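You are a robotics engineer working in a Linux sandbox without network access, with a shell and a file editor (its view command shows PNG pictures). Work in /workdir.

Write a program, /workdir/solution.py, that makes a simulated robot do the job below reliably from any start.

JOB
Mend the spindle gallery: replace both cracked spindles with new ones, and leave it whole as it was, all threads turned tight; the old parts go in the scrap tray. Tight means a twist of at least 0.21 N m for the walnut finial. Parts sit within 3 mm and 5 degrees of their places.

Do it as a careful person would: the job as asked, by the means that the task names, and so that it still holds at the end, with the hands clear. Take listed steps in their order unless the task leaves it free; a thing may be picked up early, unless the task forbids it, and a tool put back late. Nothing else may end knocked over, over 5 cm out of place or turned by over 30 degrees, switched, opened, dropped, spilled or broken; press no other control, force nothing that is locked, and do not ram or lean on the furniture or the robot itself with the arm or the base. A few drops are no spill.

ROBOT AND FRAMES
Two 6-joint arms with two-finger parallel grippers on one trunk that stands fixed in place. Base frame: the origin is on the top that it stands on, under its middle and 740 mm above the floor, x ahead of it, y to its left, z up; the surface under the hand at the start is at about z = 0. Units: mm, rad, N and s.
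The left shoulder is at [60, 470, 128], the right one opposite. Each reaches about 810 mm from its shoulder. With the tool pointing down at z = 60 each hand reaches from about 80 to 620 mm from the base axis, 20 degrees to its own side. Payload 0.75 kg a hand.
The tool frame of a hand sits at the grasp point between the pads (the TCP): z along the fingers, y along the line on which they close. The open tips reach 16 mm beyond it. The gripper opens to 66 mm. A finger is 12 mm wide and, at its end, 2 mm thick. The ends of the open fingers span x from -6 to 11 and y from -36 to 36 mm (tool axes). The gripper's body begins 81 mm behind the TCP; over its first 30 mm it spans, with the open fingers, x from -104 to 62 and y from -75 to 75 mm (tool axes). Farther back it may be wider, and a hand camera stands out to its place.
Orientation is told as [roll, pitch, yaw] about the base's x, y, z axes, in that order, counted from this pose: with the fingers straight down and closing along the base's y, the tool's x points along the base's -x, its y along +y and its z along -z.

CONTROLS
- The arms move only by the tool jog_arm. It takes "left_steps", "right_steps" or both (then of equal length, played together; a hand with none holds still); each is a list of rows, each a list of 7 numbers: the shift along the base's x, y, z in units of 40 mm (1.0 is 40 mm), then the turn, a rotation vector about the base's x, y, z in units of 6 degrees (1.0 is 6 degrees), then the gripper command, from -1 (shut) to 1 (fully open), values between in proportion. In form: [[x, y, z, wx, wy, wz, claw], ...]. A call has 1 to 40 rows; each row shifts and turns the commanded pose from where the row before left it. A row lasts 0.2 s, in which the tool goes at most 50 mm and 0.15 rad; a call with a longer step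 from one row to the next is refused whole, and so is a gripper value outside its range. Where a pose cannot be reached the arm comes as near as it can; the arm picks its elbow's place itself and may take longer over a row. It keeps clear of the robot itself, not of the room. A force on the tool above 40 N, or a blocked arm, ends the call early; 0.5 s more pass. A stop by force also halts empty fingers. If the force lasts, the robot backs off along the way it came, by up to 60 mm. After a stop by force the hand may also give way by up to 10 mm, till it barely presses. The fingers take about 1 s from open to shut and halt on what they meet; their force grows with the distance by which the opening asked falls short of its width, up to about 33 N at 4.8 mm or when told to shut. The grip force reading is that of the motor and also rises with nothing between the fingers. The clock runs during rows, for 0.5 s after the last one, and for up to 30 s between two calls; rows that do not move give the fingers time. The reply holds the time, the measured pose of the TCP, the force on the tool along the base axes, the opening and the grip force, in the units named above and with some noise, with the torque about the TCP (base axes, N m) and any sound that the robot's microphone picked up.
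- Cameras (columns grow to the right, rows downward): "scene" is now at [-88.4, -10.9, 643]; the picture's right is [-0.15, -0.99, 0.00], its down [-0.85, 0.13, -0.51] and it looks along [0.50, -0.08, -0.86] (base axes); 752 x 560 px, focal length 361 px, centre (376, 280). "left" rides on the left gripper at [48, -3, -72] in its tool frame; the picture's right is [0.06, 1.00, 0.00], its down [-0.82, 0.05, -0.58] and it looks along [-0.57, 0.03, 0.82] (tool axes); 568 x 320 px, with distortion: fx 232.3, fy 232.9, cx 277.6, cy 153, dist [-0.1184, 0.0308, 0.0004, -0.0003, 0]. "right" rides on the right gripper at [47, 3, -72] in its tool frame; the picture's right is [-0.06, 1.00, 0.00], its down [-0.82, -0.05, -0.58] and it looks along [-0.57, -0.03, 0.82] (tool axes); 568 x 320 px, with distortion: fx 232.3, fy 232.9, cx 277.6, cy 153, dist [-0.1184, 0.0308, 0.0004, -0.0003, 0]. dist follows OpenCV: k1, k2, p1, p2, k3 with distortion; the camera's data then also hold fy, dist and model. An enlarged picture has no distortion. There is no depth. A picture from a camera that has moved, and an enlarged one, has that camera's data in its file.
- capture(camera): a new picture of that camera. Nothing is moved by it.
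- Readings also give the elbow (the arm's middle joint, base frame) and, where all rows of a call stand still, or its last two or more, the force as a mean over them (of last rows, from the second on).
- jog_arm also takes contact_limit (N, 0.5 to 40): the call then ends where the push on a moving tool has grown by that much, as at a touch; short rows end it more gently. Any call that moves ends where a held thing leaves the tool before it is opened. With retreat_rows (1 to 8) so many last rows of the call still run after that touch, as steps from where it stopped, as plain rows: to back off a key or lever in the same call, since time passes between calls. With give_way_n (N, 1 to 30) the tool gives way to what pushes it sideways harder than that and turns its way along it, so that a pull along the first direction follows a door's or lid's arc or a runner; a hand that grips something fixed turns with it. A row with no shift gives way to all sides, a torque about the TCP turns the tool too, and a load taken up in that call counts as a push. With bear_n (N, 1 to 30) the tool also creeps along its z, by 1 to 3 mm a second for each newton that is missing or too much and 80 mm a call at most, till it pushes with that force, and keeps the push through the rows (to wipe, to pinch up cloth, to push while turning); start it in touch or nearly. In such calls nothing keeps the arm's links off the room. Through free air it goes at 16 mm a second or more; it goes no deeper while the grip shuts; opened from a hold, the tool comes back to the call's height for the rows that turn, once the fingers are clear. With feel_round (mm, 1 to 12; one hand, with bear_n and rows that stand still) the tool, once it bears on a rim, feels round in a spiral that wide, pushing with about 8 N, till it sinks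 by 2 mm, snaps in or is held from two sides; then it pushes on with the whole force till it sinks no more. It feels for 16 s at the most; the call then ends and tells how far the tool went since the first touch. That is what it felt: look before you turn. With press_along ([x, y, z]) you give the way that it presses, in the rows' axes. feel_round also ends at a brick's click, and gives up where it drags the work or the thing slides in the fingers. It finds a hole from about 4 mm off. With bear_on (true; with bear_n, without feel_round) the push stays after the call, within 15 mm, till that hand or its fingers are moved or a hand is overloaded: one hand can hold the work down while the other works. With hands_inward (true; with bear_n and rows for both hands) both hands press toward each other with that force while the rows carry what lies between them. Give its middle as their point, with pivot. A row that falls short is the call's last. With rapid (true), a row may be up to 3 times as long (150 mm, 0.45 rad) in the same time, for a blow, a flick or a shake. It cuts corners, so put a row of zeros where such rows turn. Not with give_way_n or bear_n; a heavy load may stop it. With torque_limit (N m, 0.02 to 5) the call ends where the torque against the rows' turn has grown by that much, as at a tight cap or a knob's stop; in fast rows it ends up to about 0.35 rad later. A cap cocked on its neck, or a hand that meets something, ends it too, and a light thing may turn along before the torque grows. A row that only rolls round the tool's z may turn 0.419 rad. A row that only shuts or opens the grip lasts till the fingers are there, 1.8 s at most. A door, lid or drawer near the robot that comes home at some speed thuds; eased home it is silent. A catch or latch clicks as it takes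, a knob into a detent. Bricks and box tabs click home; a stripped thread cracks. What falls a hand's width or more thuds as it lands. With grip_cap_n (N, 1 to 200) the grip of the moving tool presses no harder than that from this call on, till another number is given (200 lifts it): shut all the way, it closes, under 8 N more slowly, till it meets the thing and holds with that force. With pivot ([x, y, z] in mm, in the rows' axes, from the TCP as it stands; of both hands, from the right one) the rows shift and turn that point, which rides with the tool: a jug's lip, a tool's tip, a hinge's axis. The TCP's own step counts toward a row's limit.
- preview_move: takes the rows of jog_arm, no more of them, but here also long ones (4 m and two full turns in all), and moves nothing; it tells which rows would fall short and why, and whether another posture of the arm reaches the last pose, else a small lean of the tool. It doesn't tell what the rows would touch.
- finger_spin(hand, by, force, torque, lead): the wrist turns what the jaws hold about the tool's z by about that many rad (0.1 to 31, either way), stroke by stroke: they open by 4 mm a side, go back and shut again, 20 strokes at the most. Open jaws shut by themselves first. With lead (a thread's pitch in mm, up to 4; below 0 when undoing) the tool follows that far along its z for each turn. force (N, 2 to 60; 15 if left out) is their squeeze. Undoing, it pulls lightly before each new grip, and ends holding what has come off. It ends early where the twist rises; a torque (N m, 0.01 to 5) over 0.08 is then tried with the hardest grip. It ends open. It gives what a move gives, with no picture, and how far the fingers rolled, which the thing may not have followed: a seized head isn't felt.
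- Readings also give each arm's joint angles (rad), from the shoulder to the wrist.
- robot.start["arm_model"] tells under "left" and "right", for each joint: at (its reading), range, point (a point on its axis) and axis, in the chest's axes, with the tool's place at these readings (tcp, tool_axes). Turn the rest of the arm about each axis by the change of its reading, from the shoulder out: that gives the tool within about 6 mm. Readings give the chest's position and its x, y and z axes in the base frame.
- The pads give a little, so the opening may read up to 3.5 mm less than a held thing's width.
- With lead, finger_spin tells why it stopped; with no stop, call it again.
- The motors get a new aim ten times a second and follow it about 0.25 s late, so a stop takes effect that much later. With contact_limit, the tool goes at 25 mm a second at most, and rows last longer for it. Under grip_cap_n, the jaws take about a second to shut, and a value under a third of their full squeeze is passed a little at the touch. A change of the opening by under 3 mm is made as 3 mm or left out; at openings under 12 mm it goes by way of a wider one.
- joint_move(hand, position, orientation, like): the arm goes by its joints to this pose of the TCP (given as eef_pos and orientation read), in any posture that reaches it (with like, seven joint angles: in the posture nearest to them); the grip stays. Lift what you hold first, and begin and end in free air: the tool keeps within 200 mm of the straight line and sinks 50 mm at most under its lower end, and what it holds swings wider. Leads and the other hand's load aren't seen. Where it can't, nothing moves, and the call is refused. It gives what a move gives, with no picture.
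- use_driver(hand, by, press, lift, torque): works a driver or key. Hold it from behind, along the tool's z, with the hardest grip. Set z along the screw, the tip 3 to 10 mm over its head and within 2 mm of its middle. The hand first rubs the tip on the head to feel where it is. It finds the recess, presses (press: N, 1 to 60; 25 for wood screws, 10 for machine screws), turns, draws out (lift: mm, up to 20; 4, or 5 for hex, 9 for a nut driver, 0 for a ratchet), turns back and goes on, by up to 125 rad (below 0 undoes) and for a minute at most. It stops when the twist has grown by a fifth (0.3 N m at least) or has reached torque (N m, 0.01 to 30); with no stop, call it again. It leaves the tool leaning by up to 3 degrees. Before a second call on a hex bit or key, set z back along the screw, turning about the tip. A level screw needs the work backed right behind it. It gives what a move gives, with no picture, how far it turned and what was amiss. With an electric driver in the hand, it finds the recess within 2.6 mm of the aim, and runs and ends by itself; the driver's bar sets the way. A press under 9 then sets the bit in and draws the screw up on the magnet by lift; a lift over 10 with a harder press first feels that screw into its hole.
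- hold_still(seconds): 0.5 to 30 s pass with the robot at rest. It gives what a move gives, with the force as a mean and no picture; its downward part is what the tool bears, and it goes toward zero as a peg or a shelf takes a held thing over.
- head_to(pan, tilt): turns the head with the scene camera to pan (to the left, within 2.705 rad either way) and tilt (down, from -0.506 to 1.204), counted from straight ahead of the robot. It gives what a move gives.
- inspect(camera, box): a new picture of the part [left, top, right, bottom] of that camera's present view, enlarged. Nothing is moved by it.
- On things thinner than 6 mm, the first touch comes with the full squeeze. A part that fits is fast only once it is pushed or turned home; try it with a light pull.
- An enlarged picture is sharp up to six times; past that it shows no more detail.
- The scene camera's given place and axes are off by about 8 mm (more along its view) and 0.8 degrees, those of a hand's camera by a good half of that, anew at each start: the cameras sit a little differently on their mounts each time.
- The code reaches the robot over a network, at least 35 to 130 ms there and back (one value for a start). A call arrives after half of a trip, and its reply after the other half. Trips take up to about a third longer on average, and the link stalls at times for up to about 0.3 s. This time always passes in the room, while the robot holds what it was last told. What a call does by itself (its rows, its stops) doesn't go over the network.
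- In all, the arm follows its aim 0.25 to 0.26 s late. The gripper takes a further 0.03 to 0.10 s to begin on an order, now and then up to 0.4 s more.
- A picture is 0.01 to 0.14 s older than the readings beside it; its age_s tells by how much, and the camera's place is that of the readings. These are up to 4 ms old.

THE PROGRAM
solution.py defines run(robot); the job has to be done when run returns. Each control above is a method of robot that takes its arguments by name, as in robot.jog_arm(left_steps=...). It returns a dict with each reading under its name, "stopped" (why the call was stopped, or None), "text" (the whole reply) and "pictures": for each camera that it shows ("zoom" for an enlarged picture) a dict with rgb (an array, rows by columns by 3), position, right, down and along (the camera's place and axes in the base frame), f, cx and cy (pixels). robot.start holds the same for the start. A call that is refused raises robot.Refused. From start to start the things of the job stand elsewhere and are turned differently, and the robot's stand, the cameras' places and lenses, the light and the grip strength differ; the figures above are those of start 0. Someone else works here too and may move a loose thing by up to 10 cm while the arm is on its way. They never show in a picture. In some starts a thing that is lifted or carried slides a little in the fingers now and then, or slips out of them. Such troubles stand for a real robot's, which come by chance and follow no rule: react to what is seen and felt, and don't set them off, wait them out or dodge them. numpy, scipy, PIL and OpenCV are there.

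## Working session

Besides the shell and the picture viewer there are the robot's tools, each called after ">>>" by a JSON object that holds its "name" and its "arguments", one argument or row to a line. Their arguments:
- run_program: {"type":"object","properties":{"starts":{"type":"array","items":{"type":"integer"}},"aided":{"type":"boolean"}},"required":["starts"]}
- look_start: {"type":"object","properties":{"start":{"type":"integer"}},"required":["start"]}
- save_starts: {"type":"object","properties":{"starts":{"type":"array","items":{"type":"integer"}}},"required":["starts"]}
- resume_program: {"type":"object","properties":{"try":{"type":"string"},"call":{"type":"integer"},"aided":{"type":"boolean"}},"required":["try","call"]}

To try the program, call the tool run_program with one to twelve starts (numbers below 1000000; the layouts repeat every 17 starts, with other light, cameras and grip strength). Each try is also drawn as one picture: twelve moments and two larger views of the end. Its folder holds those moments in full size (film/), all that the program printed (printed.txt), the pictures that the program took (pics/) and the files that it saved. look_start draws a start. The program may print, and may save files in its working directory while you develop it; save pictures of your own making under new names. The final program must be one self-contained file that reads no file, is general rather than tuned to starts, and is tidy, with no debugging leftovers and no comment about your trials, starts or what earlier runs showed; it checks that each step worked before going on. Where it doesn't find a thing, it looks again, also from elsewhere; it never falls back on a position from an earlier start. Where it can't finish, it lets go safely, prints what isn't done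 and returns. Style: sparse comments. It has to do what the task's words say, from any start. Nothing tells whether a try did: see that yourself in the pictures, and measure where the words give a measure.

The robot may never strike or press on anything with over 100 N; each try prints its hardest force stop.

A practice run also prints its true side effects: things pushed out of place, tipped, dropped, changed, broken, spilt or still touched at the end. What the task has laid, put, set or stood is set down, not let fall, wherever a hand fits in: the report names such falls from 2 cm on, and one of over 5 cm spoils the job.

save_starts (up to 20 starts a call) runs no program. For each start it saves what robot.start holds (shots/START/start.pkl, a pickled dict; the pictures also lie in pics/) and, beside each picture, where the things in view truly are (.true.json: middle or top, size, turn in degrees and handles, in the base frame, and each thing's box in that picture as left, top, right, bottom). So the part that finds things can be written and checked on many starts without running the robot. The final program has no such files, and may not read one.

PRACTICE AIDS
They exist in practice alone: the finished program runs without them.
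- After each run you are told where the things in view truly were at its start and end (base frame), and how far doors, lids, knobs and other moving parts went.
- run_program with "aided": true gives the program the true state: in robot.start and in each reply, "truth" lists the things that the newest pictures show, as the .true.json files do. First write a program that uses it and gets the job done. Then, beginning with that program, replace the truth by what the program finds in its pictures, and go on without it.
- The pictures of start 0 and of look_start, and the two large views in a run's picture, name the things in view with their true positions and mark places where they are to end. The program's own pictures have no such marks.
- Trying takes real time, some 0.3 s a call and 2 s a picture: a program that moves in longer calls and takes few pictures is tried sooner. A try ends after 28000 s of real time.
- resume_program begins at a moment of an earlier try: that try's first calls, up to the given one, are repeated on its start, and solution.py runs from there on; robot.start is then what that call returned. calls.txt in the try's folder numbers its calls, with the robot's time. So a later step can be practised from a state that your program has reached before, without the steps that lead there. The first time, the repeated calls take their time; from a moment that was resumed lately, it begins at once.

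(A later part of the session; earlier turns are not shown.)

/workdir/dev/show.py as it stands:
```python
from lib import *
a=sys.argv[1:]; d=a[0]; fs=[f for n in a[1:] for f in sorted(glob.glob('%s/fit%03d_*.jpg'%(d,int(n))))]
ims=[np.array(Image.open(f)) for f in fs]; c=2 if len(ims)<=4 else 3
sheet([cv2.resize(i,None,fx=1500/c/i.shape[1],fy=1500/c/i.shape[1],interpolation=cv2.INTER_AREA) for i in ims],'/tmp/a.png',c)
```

>>> {"name": "run_program", "arguments": {
  "starts": [3027,3028,3029,3030,3031,3032,3033,3034,3035,3036,3037,3038]
}}

```text
start 3027: the program ran to its end; ended at 1022 s after 465 calls; force stops 0; side effects: none; picture: runs/063_start3027/film.png
truly, at the start (base frame, mm): oak rail base middle [323.0, -38.0, 77.0], turned -128.0 degrees; oak spindle middle [401.0, 62.0, 78.0], turned -128.0 degrees; oak spindle middle [280.0, 292.0, 70.0], turned -99.0 degrees; oak spindle middle [349.0, -5.0, 78.0], turned -128.0 degrees; oak spindle middle [272.0, 243.0, 70.0], turned -99.0 degrees; oak spindle middle [271.0, -104.0, 78.0], turned -128.0 degrees; oak spindle middle [245.0, -137.0, 78.0], turned -128.0 degrees; oak handrail middle [323.0, -38.0, 135.0], turned -128.0 degrees; walnut finial middle [323.0, -38.0, 161.0], turned -128.0 degrees; cracked spindle middle [375.0, 29.0, 78.0], turned -128.0 degrees; cracked spindle middle [297.0, -71.0, 78.0], turned -128.0 degrees; scrap tray top [300.0, -309.0, 4.0], turned -120.0 degrees; scrap tray middle [300.0, -309.0, 15.0], turned -120.0 degrees; spindle holder middle [344.0, 256.0, 11.0], turned -99.0 degrees; leaflet middle [621.0, -6.0, 133.0], turned -88.0 degrees
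truly, at the end (base frame, mm): oak rail base middle [312.0, -57.0, 77.0], turned -130.0 degrees; oak spindle middle [393.0, 40.0, 78.0], turned -130.0 degrees; oak spindle middle [366.0, 8.0, 78.0], turned -147.0 degrees; oak spindle middle [339.0, -25.0, 78.0], turned -130.0 degrees; oak spindle middle [285.0, -89.0, 78.0], turned -166.0 degrees; oak spindle middle [258.0, -121.0, 78.0], turned -130.0 degrees; oak spindle middle [231.0, -153.0, 78.0], turned -130.0 degrees; oak handrail middle [312.0, -57.0, 135.0], turned -130.0 degrees; walnut finial middle [312.0, -57.0, 161.0], turned 178.0 degrees; cracked spindle middle [310.0, -291.0, 13.0], turned 60.0 degrees; cracked spindle middle [291.0, -323.0, 13.0], turned -120.0 degrees; scrap tray top [303.0, -305.0, 4.0], turned -120.0 degrees; scrap tray middle [303.0, -305.0, 15.0], turned -120.0 degrees; walnut brace middle [333.0, 575.0, 18.0], turned -90.0 degrees; walnut brace middle [295.0, 575.0, 18.0], turned -90.0 degrees; walnut brace middle [371.0, 575.0, 18.0], turned -90.0 degrees

start 3028: the program ran to its end; ended at 990 s after 466 calls; force stops 0; side effects: none; picture: runs/063_start3028/film.png
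truly, at the start (base frame, mm): oak rail base middle [260.0, 6.0, 77.0], turned -104.0 degrees; oak spindle middle [291.0, 128.0, 78.0], turned -104.0 degrees; oak spindle middle [188.0, 293.0, 70.0], turned -64.0 degrees; oak spindle middle [270.0, 46.0, 78.0], turned -104.0 degrees; oak spindle middle [209.0, 248.0, 70.0], turned -64.0 degrees; oak spindle middle [240.0, -76.0, 78.0], turned -104.0 degrees; oak spindle middle [230.0, -117.0, 78.0], turned -104.0 degrees; oak handrail middle [260.0, 6.0, 135.0], turned -104.0 degrees; walnut finial middle [260.0, 6.0, 161.0], turned -104.0 degrees; cracked spindle middle [280.0, 87.0, 78.0], turned -104.0 degrees; cracked spindle middle [250.0, -35.0, 78.0], turned -104.0 degrees; scrap tray top [202.0, -301.0, 4.0], turned -97.0 degrees; leaflet middle [538.0, -33.0, 133.0], turned -81.0 degrees; spindle holder middle [261.0, 300.0, 11.0], turned -64.0 degrees; scrap tray middle [202.0, -301.0, 15.0], turned -97.0 degrees
truly, at the end (base frame, mm): oak rail base middle [253.0, -10.0, 77.0], turned -103.0 degrees; oak spindle middle [283.0, 113.0, 78.0], turned -103.0 degrees; oak spindle middle [273.0, 72.0, 78.0], turned -72.0 degrees; oak spindle middle [263.0, 31.0, 78.0], turned -103.0 degrees; oak spindle middle [244.0, -50.0, 78.0], turned -82.0 degrees; oak spindle middle [234.0, -91.0, 78.0], turned -103.0 degrees; oak spindle middle [225.0, -132.0, 78.0], turned -103.0 degrees; oak handrail middle [254.0, -10.0, 135.0], turned -103.0 degrees; walnut finial middle [253.0, -10.0, 161.0], turned -177.0 degrees; cracked spindle middle [199.0, -321.0, 13.0], turned 83.0 degrees; cracked spindle middle [203.0, -285.0, 13.0], turned 83.0 degrees; scrap tray top [201.0, -306.0, 4.0], turned -97.0 degrees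; walnut brace middle [333.0, 575.0, 18.0], turned -90.0 degrees; walnut brace middle [295.0, 575.0, 18.0], turned -90.0 degrees; walnut brace middle [371.0, 575.0, 18.0], turned -90.0 degrees; spindle holder middle [261.0, 302.0, 11.0], turned -65.0 degrees

start 3029: the program ran to its end; ended at 1076 s after 496 calls; force stops 0; side effects: none; picture: runs/063_start3029/film.png
truly, at the start (base frame, mm): oak rail base middle [284.0, 63.0, 77.0], turned -62.0 degrees; oak spindle middle [226.0, 174.0, 78.0], turned -62.0 degrees; oak spindle middle [134.0, 346.0, 70.0], turned -82.0 degrees; oak spindle middle [265.0, 100.0, 78.0], turned -62.0 degrees; oak spindle middle [140.0, 296.0, 70.0], turned -82.0 degrees; oak spindle middle [323.0, -12.0, 78.0], turned -62.0 degrees; oak spindle middle [343.0, -49.0, 78.0], turned -62.0 degrees; oak handrail middle [284.0, 63.0, 135.0], turned -62.0 degrees; walnut finial middle [284.0, 63.0, 161.0], turned -62.0 degrees; cracked spindle middle [245.0, 137.0, 78.0], turned -62.0 degrees; cracked spindle middle [304.0, 26.0, 78.0], turned -62.0 degrees; scrap tray top [228.0, -263.0, 4.0], turned -112.0 degrees; spindle holder middle [206.0, 330.0, 11.0], turned -82.0 degrees; scrap tray middle [228.0, -263.0, 15.0], turned -112.0 degrees; leaflet middle [525.0, -5.0, 133.0], turned -88.0 degrees
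truly, at the end (base frame, mm): oak rail base middle [279.0, 72.0, 77.0], turned -70.0 degrees; oak spindle middle [235.0, 190.0, 78.0], turned -70.0 degrees; oak spindle middle [294.0, 33.0, 78.0], turned 27.0 degrees; oak spindle middle [264.0, 111.0, 78.0], turned -70.0 degrees; oak spindle middle [250.0, 151.0, 78.0], turned -87.0 degrees; oak spindle middle [308.0, -7.0, 78.0], turned -70.0 degrees; oak spindle middle [323.0, -46.0, 78.0], turned -70.0 degrees; oak handrail middle [279.0, 72.0, 135.0], turned -70.0 degrees; walnut finial middle [279.0, 72.0, 161.0], turned -19.0 degrees; cracked spindle middle [221.0, -282.0, 13.0], turned -112.0 degrees; cracked spindle middle [237.0, -244.0, 13.0], turned -112.0 degrees; scrap tray top [228.0, -263.0, 4.0], turned -112.0 degrees; spindle holder middle [205.0, 330.0, 11.0], turned -83.0 degrees; walnut brace middle [271.0, 625.0, 18.0], turned -90.0 degrees; walnut brace middle [233.0, 625.0, 18.0], turned -90.0 degrees; scrap tray middle [228.0, -263.0, 15.0], turned -112.0 degrees
TROUBLE 296 take_rail the handrail is not where it was

start 3030: the program ran to its end; ended at 947 s after 437 calls; force stops 0; side effects: none; picture: runs/063_start3030/film.png
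truly, at the start (base frame, mm): oak rail base middle [196.0, 45.0, 77.0], turned -78.0 degrees; oak spindle middle [170.0, 168.0, 78.0], turned -78.0 degrees; oak spindle middle [141.0, 349.0, 70.0], turned -82.0 degrees; oak spindle middle [187.0, 86.0, 78.0], turned -78.0 degrees; oak spindle middle [147.0, 299.0, 70.0], turned -82.0 degrees; oak spindle middle [214.0, -37.0, 78.0], turned -78.0 degrees; oak spindle middle [223.0, -78.0, 78.0], turned -78.0 degrees; oak handrail middle [196.0, 45.0, 135.0], turned -78.0 degrees; walnut finial middle [196.0, 45.0, 161.0], turned -78.0 degrees; cracked spindle middle [178.0, 127.0, 78.0], turned -78.0 degrees; cracked spindle middle [205.0, 4.0, 78.0], turned -78.0 degrees; scrap tray top [157.0, -280.0, 4.0], turned -128.0 degrees; spindle holder middle [212.0, 333.0, 11.0], turned -82.0 degrees; walnut brace middle [321.0, 575.0, 18.0], turned -90.0 degrees; walnut brace middle [283.0, 575.0, 18.0], turned -90.0 degrees; walnut brace middle [245.0, 575.0, 18.0], turned -90.0 degrees
truly, at the end (base frame, mm): oak rail base middle [198.0, 55.0, 77.0], turned -79.0 degrees; oak spindle middle [175.0, 178.0, 78.0], turned -79.0 degrees; oak spindle middle [206.0, 13.0, 78.0], turned 13.0 degrees; oak spindle middle [190.0, 96.0, 78.0], turned -79.0 degrees; oak spindle middle [183.0, 137.0, 78.0], turned -86.0 degrees; oak spindle middle [214.0, -28.0, 78.0], turned -79.0 degrees; oak spindle middle [221.0, -69.0, 78.0], turned -79.0 degrees; oak handrail middle [198.0, 55.0, 135.0], turned -79.0 degrees; walnut finial middle [198.0, 55.0, 161.0], turned -134.0 degrees; cracked spindle middle [166.0, -267.0, 13.0], turned -128.0 degrees; cracked spindle middle [144.0, -297.0, 13.0], turned -128.0 degrees; scrap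 tray top [157.0, -280.0, 4.0], turned -128.0 degrees; walnut brace middle [321.0, 575.0, 18.0], turned -90.0 degrees; walnut brace middle [283.0, 575.0, 18.0], turned -90.0 degrees; spindle holder middle [212.0, 334.0, 11.0], turned -83.0 degrees; walnut brace middle [245.0, 575.0, 18.0], turned -90.0 degrees

start 3031: the program ran to its end; ended at 894 s after 427 calls; force stops 0; side effects: none; picture: runs/063_start3031/film.png
truly, at the start (base frame, mm): oak rail base middle [353.0, 62.0, 77.0], turned -54.0 degrees; oak spindle middle [278.0, 163.0, 78.0], turned -54.0 degrees; oak spindle middle [276.0, 348.0, 70.0], turned -94.0 degrees; oak spindle middle [328.0, 96.0, 78.0], turned -54.0 degrees; oak spindle middle [273.0, 298.0, 70.0], turned -94.0 degrees; oak spindle middle [403.0, -5.0, 78.0], turned -54.0 degrees; oak spindle middle [428.0, -39.0, 78.0], turned -54.0 degrees; oak handrail middle [353.0, 62.0, 135.0], turned -54.0 degrees; walnut finial middle [353.0, 62.0, 161.0], turned -54.0 degrees; cracked spindle middle [303.0, 130.0, 78.0], turned -54.0 degrees; cracked spindle middle [378.0, 28.0, 78.0], turned -54.0 degrees; scrap tray top [218.0, -299.0, 4.0], turned -106.0 degrees; spindle holder middle [343.0, 318.0, 11.0], turned -94.0 degrees; scrap tray middle [218.0, -299.0, 15.0], turned -106.0 degrees; leaflet middle [614.0, 58.0, 133.0], turned -89.0 degrees
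truly, at the end (base frame, mm): oak rail base middle [352.0, 72.0, 77.0], turned -55.0 degrees; oak spindle middle [280.0, 175.0, 78.0], turned -55.0 degrees; oak spindle middle [376.0, 37.0, 78.0], turned 78.0 degrees; oak spindle middle [328.0, 106.0, 78.0], turned -55.0 degrees; oak spindle middle [304.0, 141.0, 78.0], turned -163.0 degrees; oak spindle middle [400.0, 3.0, 78.0], turned -55.0 degrees; oak spindle middle [424.0, -32.0, 78.0], turned -55.0 degrees; oak handrail middle [352.0, 72.0, 135.0], turned -55.0 degrees; walnut finial middle [352.0, 72.0, 161.0], turned -49.0 degrees; cracked spindle middle [224.0, -281.0, 13.0], turned -106.0 degrees; cracked spindle middle [211.0, -318.0, 13.0], turned -106.0 degrees; scrap tray top [218.0, -299.0, 4.0], turned -106.0 degrees; spindle holder middle [343.0, 318.0, 11.0], turned -94.0 degrees; walnut brace middle [333.0, 575.0, 18.0], turned -90.0 degrees; walnut brace middle [295.0, 575.0, 18.0], turned -90.0 degrees; walnut brace middle [371.0, 575.0, 18.0], turned -90.0 degrees

start 3032: the program ran to its end; ended at 955 s after 439 calls; force stops 0; side effects: none; picture: runs/063_start3032/film.png
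truly, at the start (base frame, mm): oak rail base middle [241.0, -19.0, 77.0], turned -57.0 degrees; oak spindle middle [172.0, 87.0, 78.0], turned -57.0 degrees; oak spindle middle [164.0, 265.0, 70.0], turned -67.0 degrees; oak spindle middle [218.0, 16.0, 78.0], turned -57.0 degrees; oak spindle middle [184.0, 219.0, 70.0], turned -67.0 degrees; oak spindle middle [287.0, -89.0, 78.0], turned -57.0 degrees; oak spindle middle [311.0, -124.0, 78.0], turned -57.0 degrees; oak handrail middle [241.0, -19.0, 135.0], turned -57.0 degrees; walnut finial middle [241.0, -19.0, 161.0], turned -57.0 degrees; cracked spindle middle [195.0, 51.0, 78.0], turned -57.0 degrees; cracked spindle middle [264.0, -54.0, 78.0], turned -57.0 degrees; scrap tray top [215.0, -306.0, 4.0], turned -79.0 degrees; spindle holder middle [237.0, 270.0, 11.0], turned -67.0 degrees; leaflet middle [575.0, 121.0, 133.0], turned -102.0 degrees; scrap tray middle [215.0, -306.0, 15.0], turned -79.0 degrees
truly, at the end (base frame, mm): oak rail base middle [238.0, -17.0, 77.0], turned -56.0 degrees; oak spindle middle [168.0, 87.0, 78.0], turned -56.0 degrees; oak spindle middle [262.0, -52.0, 78.0], turned -67.0 degrees; oak spindle middle [215.0, 18.0, 78.0], turned -56.0 degrees; oak spindle middle [192.0, 53.0, 78.0], turned -177.0 degrees; oak spindle middle [285.0, -87.0, 78.0], turned -56.0 degrees; oak spindle middle [309.0, -121.0, 78.0], turned -56.0 degrees; oak handrail middle [238.0, -17.0, 135.0], turned -56.0 degrees; walnut finial middle [238.0, -17.0, 161.0], turned -56.0 degrees; cracked spindle middle [219.0, -326.0, 13.0], turned -79.0 degrees; cracked spindle middle [213.0, -291.0, 13.0], turned -79.0 degrees; scrap tray top [215.0, -306.0, 4.0], turned -79.0 degrees; walnut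 brace middle [333.0, 575.0, 18.0], turned -90.0 degrees; walnut brace middle [295.0, 575.0, 18.0], turned -90.0 degrees; walnut brace middle [371.0, 575.0, 18.0], turned -90.0 degrees; walnut brace middle [257.0, 575.0, 18.0], turned -90.0 degrees
TROUBLE 287 take_rail the handrail is not where it was

start 3033: the program ran to its end; ended at 1060 s after 493 calls; force stops 0; side effects: none; picture: runs/063_start3033/film.png
truly, at the start (base frame, mm): oak rail base middle [375.0, 41.0, 77.0], turned -120.0 degrees; oak spindle middle [437.0, 150.0, 78.0], turned -120.0 degrees; oak spindle middle [197.0, 309.0, 70.0], turned -54.0 degrees; oak spindle middle [396.0, 77.0, 78.0], turned -120.0 degrees; oak spindle middle [227.0, 269.0, 70.0], turned -54.0 degrees; oak spindle middle [333.0, -32.0, 78.0], turned -120.0 degrees; oak spindle middle [313.0, -69.0, 78.0], turned -120.0 degrees; oak handrail middle [375.0, 41.0, 135.0], turned -120.0 degrees; walnut finial middle [375.0, 41.0, 161.0], turned -120.0 degrees; cracked spindle middle [416.0, 114.0, 78.0], turned -120.0 degrees; cracked spindle middle [354.0, 4.0, 78.0], turned -120.0 degrees; scrap tray top [291.0, -245.0, 4.0], turned 53.0 degrees; scrap tray middle [291.0, -245.0, 15.0], turned 53.0 degrees; spindle holder middle [268.0, 330.0, 11.0], turned -54.0 degrees; leaflet middle [617.0, 8.0, 133.0], turned -87.0 degrees
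truly, at the end (base frame, mm): oak rail base middle [356.0, 68.0, 77.0], turned -122.0 degrees; oak spindle middle [422.0, 175.0, 78.0], turned -122.0 degrees; oak spindle middle [399.0, 140.0, 78.0], turned -91.0 degrees; oak spindle middle [378.0, 104.0, 78.0], turned -122.0 degrees; oak spindle middle [333.0, 33.0, 78.0], turned -86.0 degrees; oak spindle middle [311.0, -3.0, 78.0], turned -122.0 degrees; oak spindle middle [289.0, -38.0, 78.0], turned -122.0 degrees; oak handrail middle [355.0, 69.0, 135.0], turned -122.0 degrees; walnut finial middle [356.0, 68.0, 161.0], turned 142.0 degrees; cracked spindle middle [273.0, -267.0, 13.0], turned 53.0 degrees; cracked spindle middle [304.0, -227.0, 13.0], turned 52.0 degrees; scrap tray top [291.0, -245.0, 4.0], turned 53.0 degrees; spindle holder middle [267.0, 330.0, 11.0], turned -54.0 degrees; walnut brace middle [333.0, 575.0, 18.0], turned -90.0 degrees; walnut brace middle [295.0, 575.0, 18.0], turned -90.0 degrees; walnut brace middle [371.0, 575.0, 18.0], turned -90.0 degrees

start 3034: the program ran to its end; ended at 1013 s after 500 calls; force stops 0; side effects: none; picture: runs/063_start3034/film.png
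truly, at the start (base frame, mm): oak rail base middle [305.0, 18.0, 77.0], turned -107.0 degrees; oak spindle middle [343.0, 138.0, 78.0], turned -107.0 degrees; oak spindle middle [337.0, 361.0, 70.0], turned -122.0 degrees; oak spindle middle [318.0, 58.0, 78.0], turned -107.0 degrees; oak spindle middle [311.0, 318.0, 70.0], turned -122.0 degrees; oak spindle middle [280.0, -62.0, 78.0], turned -107.0 degrees; oak spindle middle [268.0, -102.0, 78.0], turned -107.0 degrees; oak handrail middle [305.0, 18.0, 135.0], turned -107.0 degrees; walnut finial middle [305.0, 18.0, 161.0], turned -107.0 degrees; cracked spindle middle [330.0, 98.0, 78.0], turned -107.0 degrees; cracked spindle middle [293.0, -22.0, 78.0], turned -107.0 degrees; scrap tray top [317.0, -309.0, 4.0], turned -116.0 degrees; spindle holder middle [382.0, 303.0, 11.0], turned -122.0 degrees; scrap tray middle [317.0, -309.0, 15.0], turned -116.0 degrees; leaflet middle [626.0, -54.0, 133.0], turned -89.0 degrees
truly, at the end (base frame, mm): oak rail base middle [307.0, 38.0, 77.0], turned -109.0 degrees; oak spindle middle [347.0, 157.0, 78.0], turned -109.0 degrees; oak spindle middle [293.0, -2.0, 78.0], turned -176.0 degrees; oak spindle middle [320.0, 78.0, 78.0], turned -109.0 degrees; oak spindle middle [334.0, 117.0, 78.0], turned -155.0 degrees; oak spindle middle [280.0, -42.0, 78.0], turned -109.0 degrees; oak spindle middle [266.0, -81.0, 78.0], turned -109.0 degrees; oak handrail middle [307.0, 38.0, 135.0], turned -109.0 degrees; walnut finial middle [307.0, 38.0, 161.0], turned -61.0 degrees; cracked spindle middle [329.0, -290.0, 13.0], turned 64.0 degrees; cracked spindle middle [313.0, -325.0, 13.0], turned 64.0 degrees; scrap tray top [321.0, -304.0, 4.0], turned -116.0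 degrees; walnut brace middle [333.0, 575.0, 18.0], turned -90.0 degrees; scrap tray middle [321.0, -304.0, 15.0], turned -116.0 degrees; walnut brace middle [295.0, 575.0, 18.0], turned -90.0 degrees; walnut brace middle [371.0, 575.0, 18.0], turned -90.0 degrees

start 3035: the program ran to its end; ended at 1081 s after 497 calls; force stops 0; side effects: none; picture: runs/063_start3035/film.png
truly, at the start (base frame, mm): oak rail base middle [322.0, -37.0, 77.0], turned -50.0 degrees; oak spindle middle [241.0, 59.0, 78.0], turned -50.0 degrees; oak spindle middle [242.0, 259.0, 70.0], turned -107.0 degrees; oak spindle middle [295.0, -5.0, 78.0], turned -50.0 degrees; oak spindle middle [227.0, 212.0, 70.0], turned -107.0 degrees; oak spindle middle [376.0, -102.0, 78.0], turned -50.0 degrees; oak spindle middle [402.0, -134.0, 78.0], turned -50.0 degrees; oak handrail middle [322.0, -37.0, 135.0], turned -50.0 degrees; walnut finial middle [322.0, -37.0, 161.0], turned -50.0 degrees; cracked spindle middle [268.0, 27.0, 78.0], turned -50.0 degrees; cracked spindle middle [349.0, -70.0, 78.0], turned -50.0 degrees; scrap tray top [219.0, -316.0, 4.0], turned -123.0 degrees; spindle holder middle [300.0, 216.0, 11.0], turned -107.0 degrees; scrap tray middle [219.0, -316.0, 15.0], turned -123.0 degrees; leaflet middle [612.0, -27.0, 133.0], turned -95.0 degrees
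truly, at the end (base frame, mm): oak rail base middle [301.0, -32.0, 77.0], turned -51.0 degrees; oak spindle middle [221.0, 65.0, 78.0], turned -51.0 degrees; oak spindle middle [328.0, -64.0, 78.0], turned -89.0 degrees; oak spindle middle [275.0, 1.0, 78.0], turned -51.0 degrees; oak spindle middle [248.0, 33.0, 78.0], turned -102.0 degrees; oak spindle middle [354.0, -97.0, 78.0], turned -51.0 degrees; oak spindle middle [381.0, -129.0, 78.0], turned -51.0 degrees; oak handrail middle [301.0, -32.0, 135.0], turned -51.0 degrees; walnut finial middle [301.0, -32.0, 161.0], turned 174.0 degrees; cracked spindle middle [231.0, -298.0, 13.0], turned -123.0 degrees; cracked spindle middle [205.0, -335.0, 13.0], turned 57.0 degrees; scrap tray top [219.0, -316.0, 4.0], turned -123.0 degrees; walnut brace middle [333.0, 475.0, 18.0], turned -90.0 degrees; walnut brace middle [295.0, 475.0, 18.0], turned -90.0 degrees; walnut brace middle [371.0, 475.0, 18.0], turned -90.0 degrees; walnut brace middle [257.0, 475.0, 18.0], turned -90.0 degrees

start 3036: the program ran to its end; ended at 940 s after 437 calls; force stops 0; side effects: none; picture: runs/063_start3036/film.png
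truly, at the start (base frame, mm): oak rail base middle [278.0, -22.0, 77.0], turned -111.0 degrees; oak spindle middle [322.0, 96.0, 78.0], turned -111.0 degrees; oak spindle middle [130.0, 240.0, 70.0], turned -76.0 degrees; oak spindle middle [293.0, 18.0, 78.0], turned -111.0 degrees; oak spindle middle [142.0, 191.0, 70.0], turned -76.0 degrees; oak spindle middle [249.0, -100.0, 78.0], turned -111.0 degrees; oak spindle middle [234.0, -140.0, 78.0], turned -111.0 degrees; oak handrail middle [278.0, -22.0, 135.0], turned -111.0 degrees; walnut finial middle [278.0, -22.0, 161.0], turned -111.0 degrees; cracked spindle middle [308.0, 57.0, 78.0], turned -111.0 degrees; cracked spindle middle [264.0, -61.0, 78.0], turned -111.0 degrees; scrap tray top [194.0, -283.0, 4.0], turned -106.0 degrees; spindle holder middle [203.0, 233.0, 11.0], turned -76.0 degrees; leaflet middle [502.0, 106.0, 133.0], turned -93.0 degrees; scrap tray middle [194.0, -283.0, 15.0], turned -106.0 degrees
truly, at the end (base frame, mm): oak rail base middle [270.0, -36.0, 77.0], turned -111.0 degrees; oak spindle middle [316.0, 82.0, 78.0], turned -111.0 degrees; oak spindle middle [301.0, 43.0, 78.0], turned -75.0 degrees; oak spindle middle [285.0, 4.0, 78.0], turned -111.0 degrees; oak spindle middle [255.0, -74.0, 78.0], turned -100.0 degrees; oak spindle middle [240.0, -114.0, 78.0], turned -111.0 degrees; oak spindle middle [225.0, -153.0, 78.0], turned -111.0 degrees; oak handrail middle [270.0, -35.0, 135.0], turned -111.0 degrees; walnut finial middle [270.0, -36.0, 161.0], turned -172.0 degrees; cracked spindle middle [199.0, -265.0, 13.0], turned 74.0 degrees; cracked spindle middle [189.0, -295.0, 13.0], turned -105.0 degrees; scrap tray top [194.0, -283.0, 4.0], turned -106.0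 degrees; walnut brace middle [295.0, 575.0, 18.0], turned -90.0 degrees; walnut brace middle [333.0, 575.0, 18.0], turned -90.0 degrees; walnut brace middle [257.0, 575.0, 18.0], turned -90.0 degrees; walnut brace middle [371.0, 575.0, 18.0], turned -90.0 degrees

start 3037: the program ran to its end; ended at 1047 s after 502 calls; force stops 0; side effects: none; picture: runs/063_start3037/film.png
truly, at the start (base frame, mm): oak rail base middle [193.0, -35.0, 77.0], turned -110.0 degrees; oak spindle middle [237.0, 83.0, 78.0], turned -110.0 degrees; oak spindle middle [215.0, 290.0, 70.0], turned -54.0 degrees; oak spindle middle [208.0, 4.0, 78.0], turned -110.0 degrees; oak spindle middle [244.0, 249.0, 70.0], turned -54.0 degrees; oak spindle middle [164.0, -114.0, 78.0], turned -110.0 degrees; oak spindle middle [149.0, -153.0, 78.0], turned -110.0 degrees; oak handrail middle [193.0, -35.0, 135.0], turned -110.0 degrees; walnut finial middle [193.0, -35.0, 161.0], turned -110.0 degrees; cracked spindle middle [222.0, 44.0, 78.0], turned -110.0 degrees; cracked spindle middle [178.0, -74.0, 78.0], turned -110.0 degrees; scrap tray top [283.0, -315.0, 4.0], turned -57.0 degrees; leaflet middle [550.0, 91.0, 133.0], turned -99.0 degrees; scrap tray middle [283.0, -315.0, 15.0], turned -57.0 degrees; spindle holder middle [285.0, 310.0, 11.0], turned -54.0 degrees
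truly, at the end (base frame, mm): oak rail base middle [190.0, -48.0, 77.0], turned -114.0 degrees; oak spindle middle [241.0, 67.0, 78.0], turned -114.0 degrees; oak spindle middle [173.0, -86.0, 78.0], turned -128.0 degrees; oak spindle middle [207.0, -9.0, 78.0], turned -114.0 degrees; oak spindle middle [224.0, 29.0, 78.0], turned -81.0 degrees; oak spindle middle [156.0, -125.0, 78.0], turned -114.0 degrees; oak spindle middle [139.0, -163.0, 78.0], turned -114.0 degrees; oak handrail middle [190.0, -48.0, 135.0], turned -114.0 degrees; walnut finial middle [190.0, -48.0, 161.0], turned -132.0 degrees; cracked spindle middle [295.0, -332.0, 13.0], turned 123.0 degrees; cracked spindle middle [272.0, -296.0, 13.0], turned 123.0 degrees; scrap tray top [283.0, -315.0, 4.0], turned -57.0 degrees; walnut brace middle [321.0, 575.0, 18.0], turned -90.0 degrees; spindle holder middle [285.0, 310.0, 11.0], turned -54.0 degrees; walnut brace middle [283.0, 575.0, 18.0], turned -90.0 degrees; scrap tray middle [283.0, -315.0, 15.0], turned -57.0 degrees

start 3038: the program ran to its end; ended at 977 s after 459 calls; force stops 0; side effects: none; picture: runs/063_start3038/film.png
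truly, at the start (base frame, mm): oak rail base middle [352.0, 71.0, 77.0], turned -135.0 degrees; oak spindle middle [441.0, 160.0, 78.0], turned -135.0 degrees; oak spindle middle [186.0, 379.0, 70.0], turned -123.0 degrees; oak spindle middle [381.0, 101.0, 78.0], turned -135.0 degrees; oak spindle middle [159.0, 337.0, 70.0], turned -123.0 degrees; oak spindle middle [292.0, 12.0, 78.0], turned -135.0 degrees; oak spindle middle [263.0, -18.0, 78.0], turned -135.0 degrees; oak handrail middle [352.0, 71.0, 135.0], turned -135.0 degrees; walnut finial middle [352.0, 71.0, 161.0], turned -135.0 degrees; cracked spindle middle [411.0, 130.0, 78.0], turned -135.0 degrees; cracked spindle middle [322.0, 41.0, 78.0], turned -135.0 degrees; scrap tray top [155.0, -196.0, 4.0], turned -59.0 degrees; spindle holder middle [230.0, 320.0, 11.0], turned -123.0 degrees; walnut brace middle [333.0, 575.0, 18.0], turned -90.0 degrees; walnut brace middle [371.0, 575.0, 18.0], turned -90.0 degrees; walnut brace middle [295.0, 575.0, 18.0], turned -90.0 degrees
truly, at the end (base frame, mm): oak rail base middle [334.0, 90.0, 77.0], turned -140.0 degrees; oak spindle middle [430.0, 171.0, 78.0], turned -140.0 degrees; oak spindle middle [302.0, 62.0, 78.0], turned -142.0 degrees; oak spindle middle [366.0, 117.0, 78.0], turned -140.0 degrees; oak spindle middle [398.0, 144.0, 78.0], turned -166.0 degrees; oak spindle middle [270.0, 35.0, 78.0], turned -140.0 degrees; oak spindle middle [238.0, 8.0, 78.0], turned -139.0 degrees; oak handrail middle [334.0, 90.0, 135.0], turned -140.0 degrees; walnut finial middle [334.0, 90.0, 161.0], turned -116.0 degrees; cracked spindle middle [146.0, -183.0, 13.0], turned -59.0 degrees; cracked spindle middle [165.0, -212.0, 13.0], turned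 121.0 degrees; scrap tray top [155.0, -196.0, 4.0], turned -59.0 degrees; walnut brace middle [333.0, 575.0, 18.0], turned -90.0 degrees; walnut brace middle [295.0, 575.0, 18.0], turned -90.0 degrees; walnut brace middle [371.0, 575.0, 18.0], turned -90.0 degrees; walnut brace middle [257.0, 575.0, 18.0], turned -90.0 degrees
```

```bash
cd /workdir && for s in 3027 3028 3034; do sed -n '/STEP scrap/,/STEP \(pull\|take_spare\)/p' runs/063_start$s/log.txt | grep -v CHECK | cut -c1-130; echo; done
```

```text
STEP scrap 156
  fit 46 ['right'] scrap t 106/1.00 spindle 201/0.92 z 1.7
   agree 0 scra 106/1.00 spin 201/0.92
  fit 47 ['right'] scrap t 118/1.00 spindle 202/0.92 z 0.8
   agree 0 scra 118/1.00 spin 202/0.92
   down [-20.55   0.29  15.33]
  fit 48 ['right'] scrap t 123/1.00 spindle 129/0.96 z 1.7
   agree 0 scra 123/1.00
STEP pull 166
STEP scrap 193
  fit 56 ['right'] scrap t 108/1.00 spindle 317/0.95 z 2.6
   agree 0 scra 108/1.00 spin 230/0.94
  fit 57 ['right'] scrap t 112/0.99 spindle 327/0.91 z 1.2
   agree 0 scra 112/0.99 spin 224/0.92
   down [20.36  0.52 14.74]
  fit 58 ['right'] scrap t 131/1.00 spindle 243/0.97 z 1.6
   agree 0 scra 131/1.00
STEP take_spare 202

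STEP scrap 159
  fit 49 ['right'] scrap t 101/1.00 spindle 207/0.95 z 2.0
   agree 0 scra 101/1.00 spin 207/0.95
  fit 50 ['right'] scrap t 108/1.00 spindle 207/0.95 z 1.3
   agree 0 scra 108/1.00 spin 207/0.95
   down [-20.64   0.75  14.97]
  fit 51 ['right'] scrap t 123/1.00 spindle 138/0.90 z 0.6
   agree 0 scra 123/1.00
STEP pull 168
STEP scrap 193
  fit 59 ['right'] scrap t 101/1.00 spindle 269/0.89 z 1.9
   agree 0 scra 101/1.00 spin 208/0.94
  fit 60 ['right'] scrap t 116/1.00 spindle 306/0.92 z 1.2
   agree 0 scra 116/1.00 spin 206/0.93
   down [19.65 -0.19 14.99]
  fit 61 ['right'] scrap t 119/1.00 spindle 220/0.90 z 3.1
   agree 0 scra 119/1.00
STEP take_spare 202

STEP scrap 162
  fit 46 ['right'] scrap t 88/1.00 spindle 165/0.93 z 2.9
   agree 0 scra 88/1.00 spin 165/0.93
  fit 47 ['right'] scrap t 105/0.99 spindle 167/0.94 z 1.1
   agree 0 scra 105/0.99 spin 167/0.94
   down [-19.86  -0.42  16.  ]
  fit 48 ['right'] scrap t 110/1.00 spindle 124/0.98 z 0.9
   agree 0 scra 110/1.00
STEP pull 172
STEP scrap 197
  fit 56 ['right'] scrap t 90/0.99 spindle 219/0.93 z 2.8
   agree 0 scra 90/0.99 spin 159/0.91
  fit 57 ['right'] scrap t 103/1.00 spindle 222/0.90 z 1.0
   agree 0 scra 103/1.00 spin 162/0.91
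   down [19.69 -0.57 16.21]
  fit 58 ['right'] scrap t 75/0.65 spindle 190/0.97 z 2.1
   agree 0 scra 75/0.65
  fit 59 ['right'] scrap t 116/1.00 spindle 139/0.69 z 2.0
   agree 4 scra 116/1.00
  fit 60 ['right'] scrap t 115/1.00 spindle 142/0.71 z 1.6
   agree 9 scra 115/1.00
STEP take_spare 207
```

```bash
cd /workdir && python3 dev/show.py runs/063_start3034 56 57 58 59; sed -n '197,208p' runs/063_start3034/calls.txt
```

```text
197 448.0 s jog_arm
198 454.4 s jog_arm
199 454.5 s capture
200 458.9 s jog_arm
201 460.7 s jog_arm
202 460.7 s capture
203 464.0 s jog_arm
204 465.7 s jog_arm
205 466.9 s jog_arm
206 471.2 s jog_arm
207 471.2 s capture
208 476.4 s jog_arm
```

View /tmp/a.png

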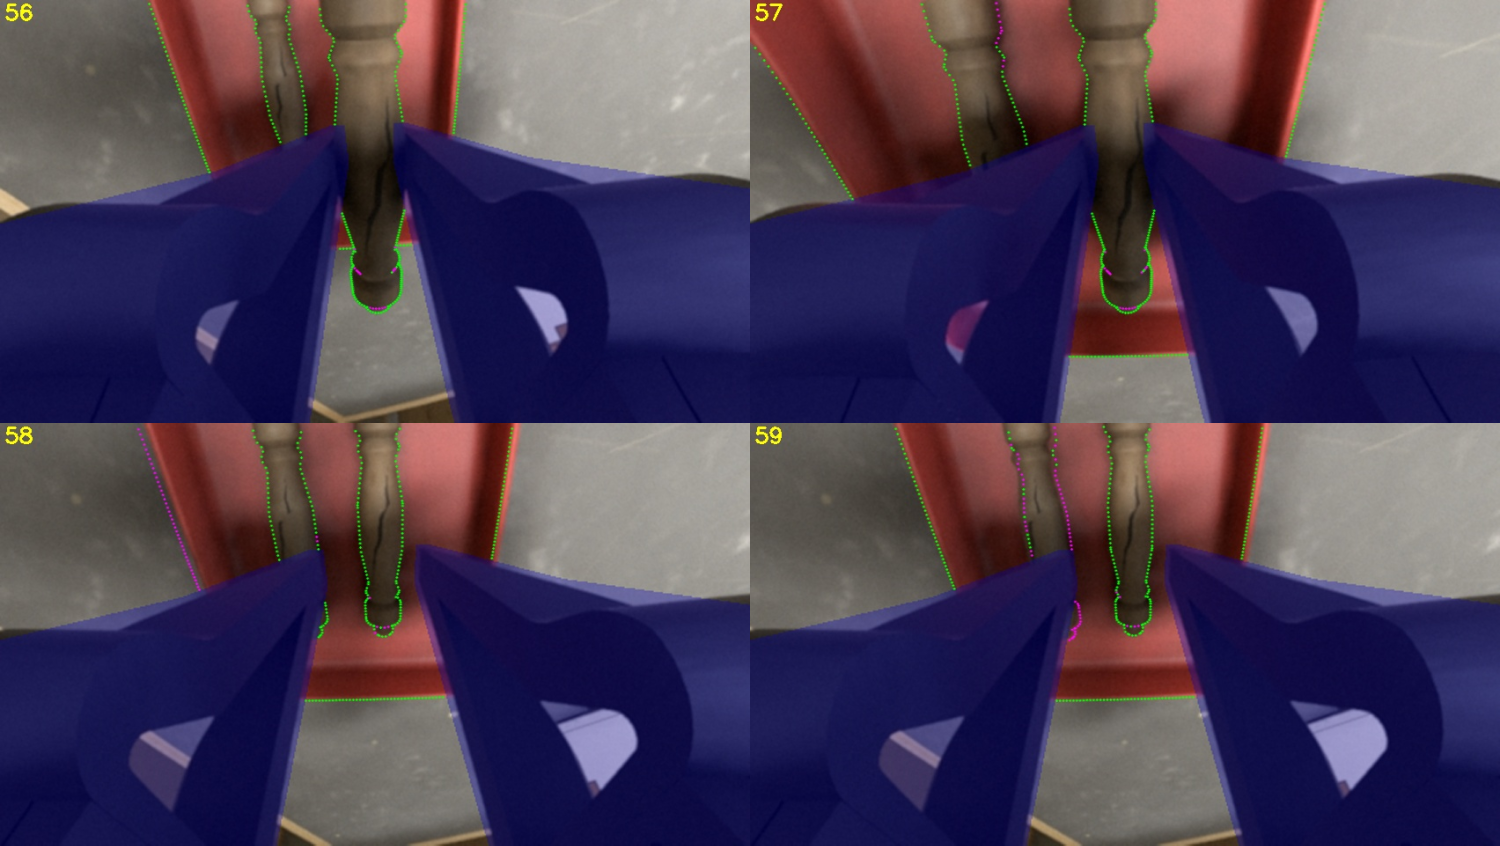

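```bash
cd /workdir && for k in spindle handrail finial; do echo $k; grep -h "lower $k" runs/058_*/log.txt runs/063_*/log.txt | awk '{print $3,$4}' | sort | uniq -c; done; grep -l "lower spindle 10.0 [2-9]\|lower handrail .* [2-9] \[" runs/058_*/log.txt runs/063_*/log.txt; grep -h "lower spindle\|home spindle" runs/058_start3018/log.txt runs/063_start3037/log.txt runs/063_start3034/log.txt
```

```text
spindle
     48 10.0 0
      7 10.0 1
      2 10.0 2
      1 10.0 3
handrail
     24 10.0 0
     24 28.0 0
      1 28.0 1
finial
     24 10.0 0
runs/058_start3024/log.txt
runs/063_start3037/log.txt
   lower spindle 10.0 0 [-0.4  -0.25 12.23] [ 0.41 -0.19  4.62] tilt 0.7
   home spindle [0.23 0.2  0.29] 0.5886624262235887
   lower spindle 10.0 0 [-0.84 -1.35 12.28] [ 0.08 -1.1   8.48] tilt 0.4
   lower spindle 10.0 1 [ 1.    0.11 11.11] [-0.02  0.23  3.59] tilt 0.3
   home spindle [0.19 0.13 0.04] 0.1789589154028416
   lower spindle 10.0 0 [-0.23  0.26 12.17] [-0.87  0.51  8.29] tilt 0.7
   lower spindle 10.0 1 [ 1.06 -1.66 13.8 ] [ 1.65 -2.18 11.53] tilt 0.3
   lower spindle 10.0 2 [-0.93  0.98 13.05] [-0.23 -0.24  3.03] tilt 0.2
   home spindle [-0.31 -0.03  0.74] 0.39822330328197375
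   lower spindle 10.0 0 [ 2.32  0.22 12.05] [ 1.73 -1.16  9.98] tilt 0.8
   lower spindle 10.0 1 [-0.94  0.84 12.61] [-0.31  0.12  4.8 ] tilt 0.4
   home spindle [0.16 0.13 0.07] 0.4572181026184586
   lower spindle 10.0 0 [-0.32  0.34 12.07] [-0.07  0.36  0.1 ] tilt 0.7
   home spindle [-0.16 -0.07 -0.04] 0.13345818875519627
   lower spindle 10.0 0 [-0.45  0.16 12.88] [-0.06  0.23  4.65] tilt 0.4
   home spindle [ 0.01 -0.17  0.17] 1.031881998408534
```

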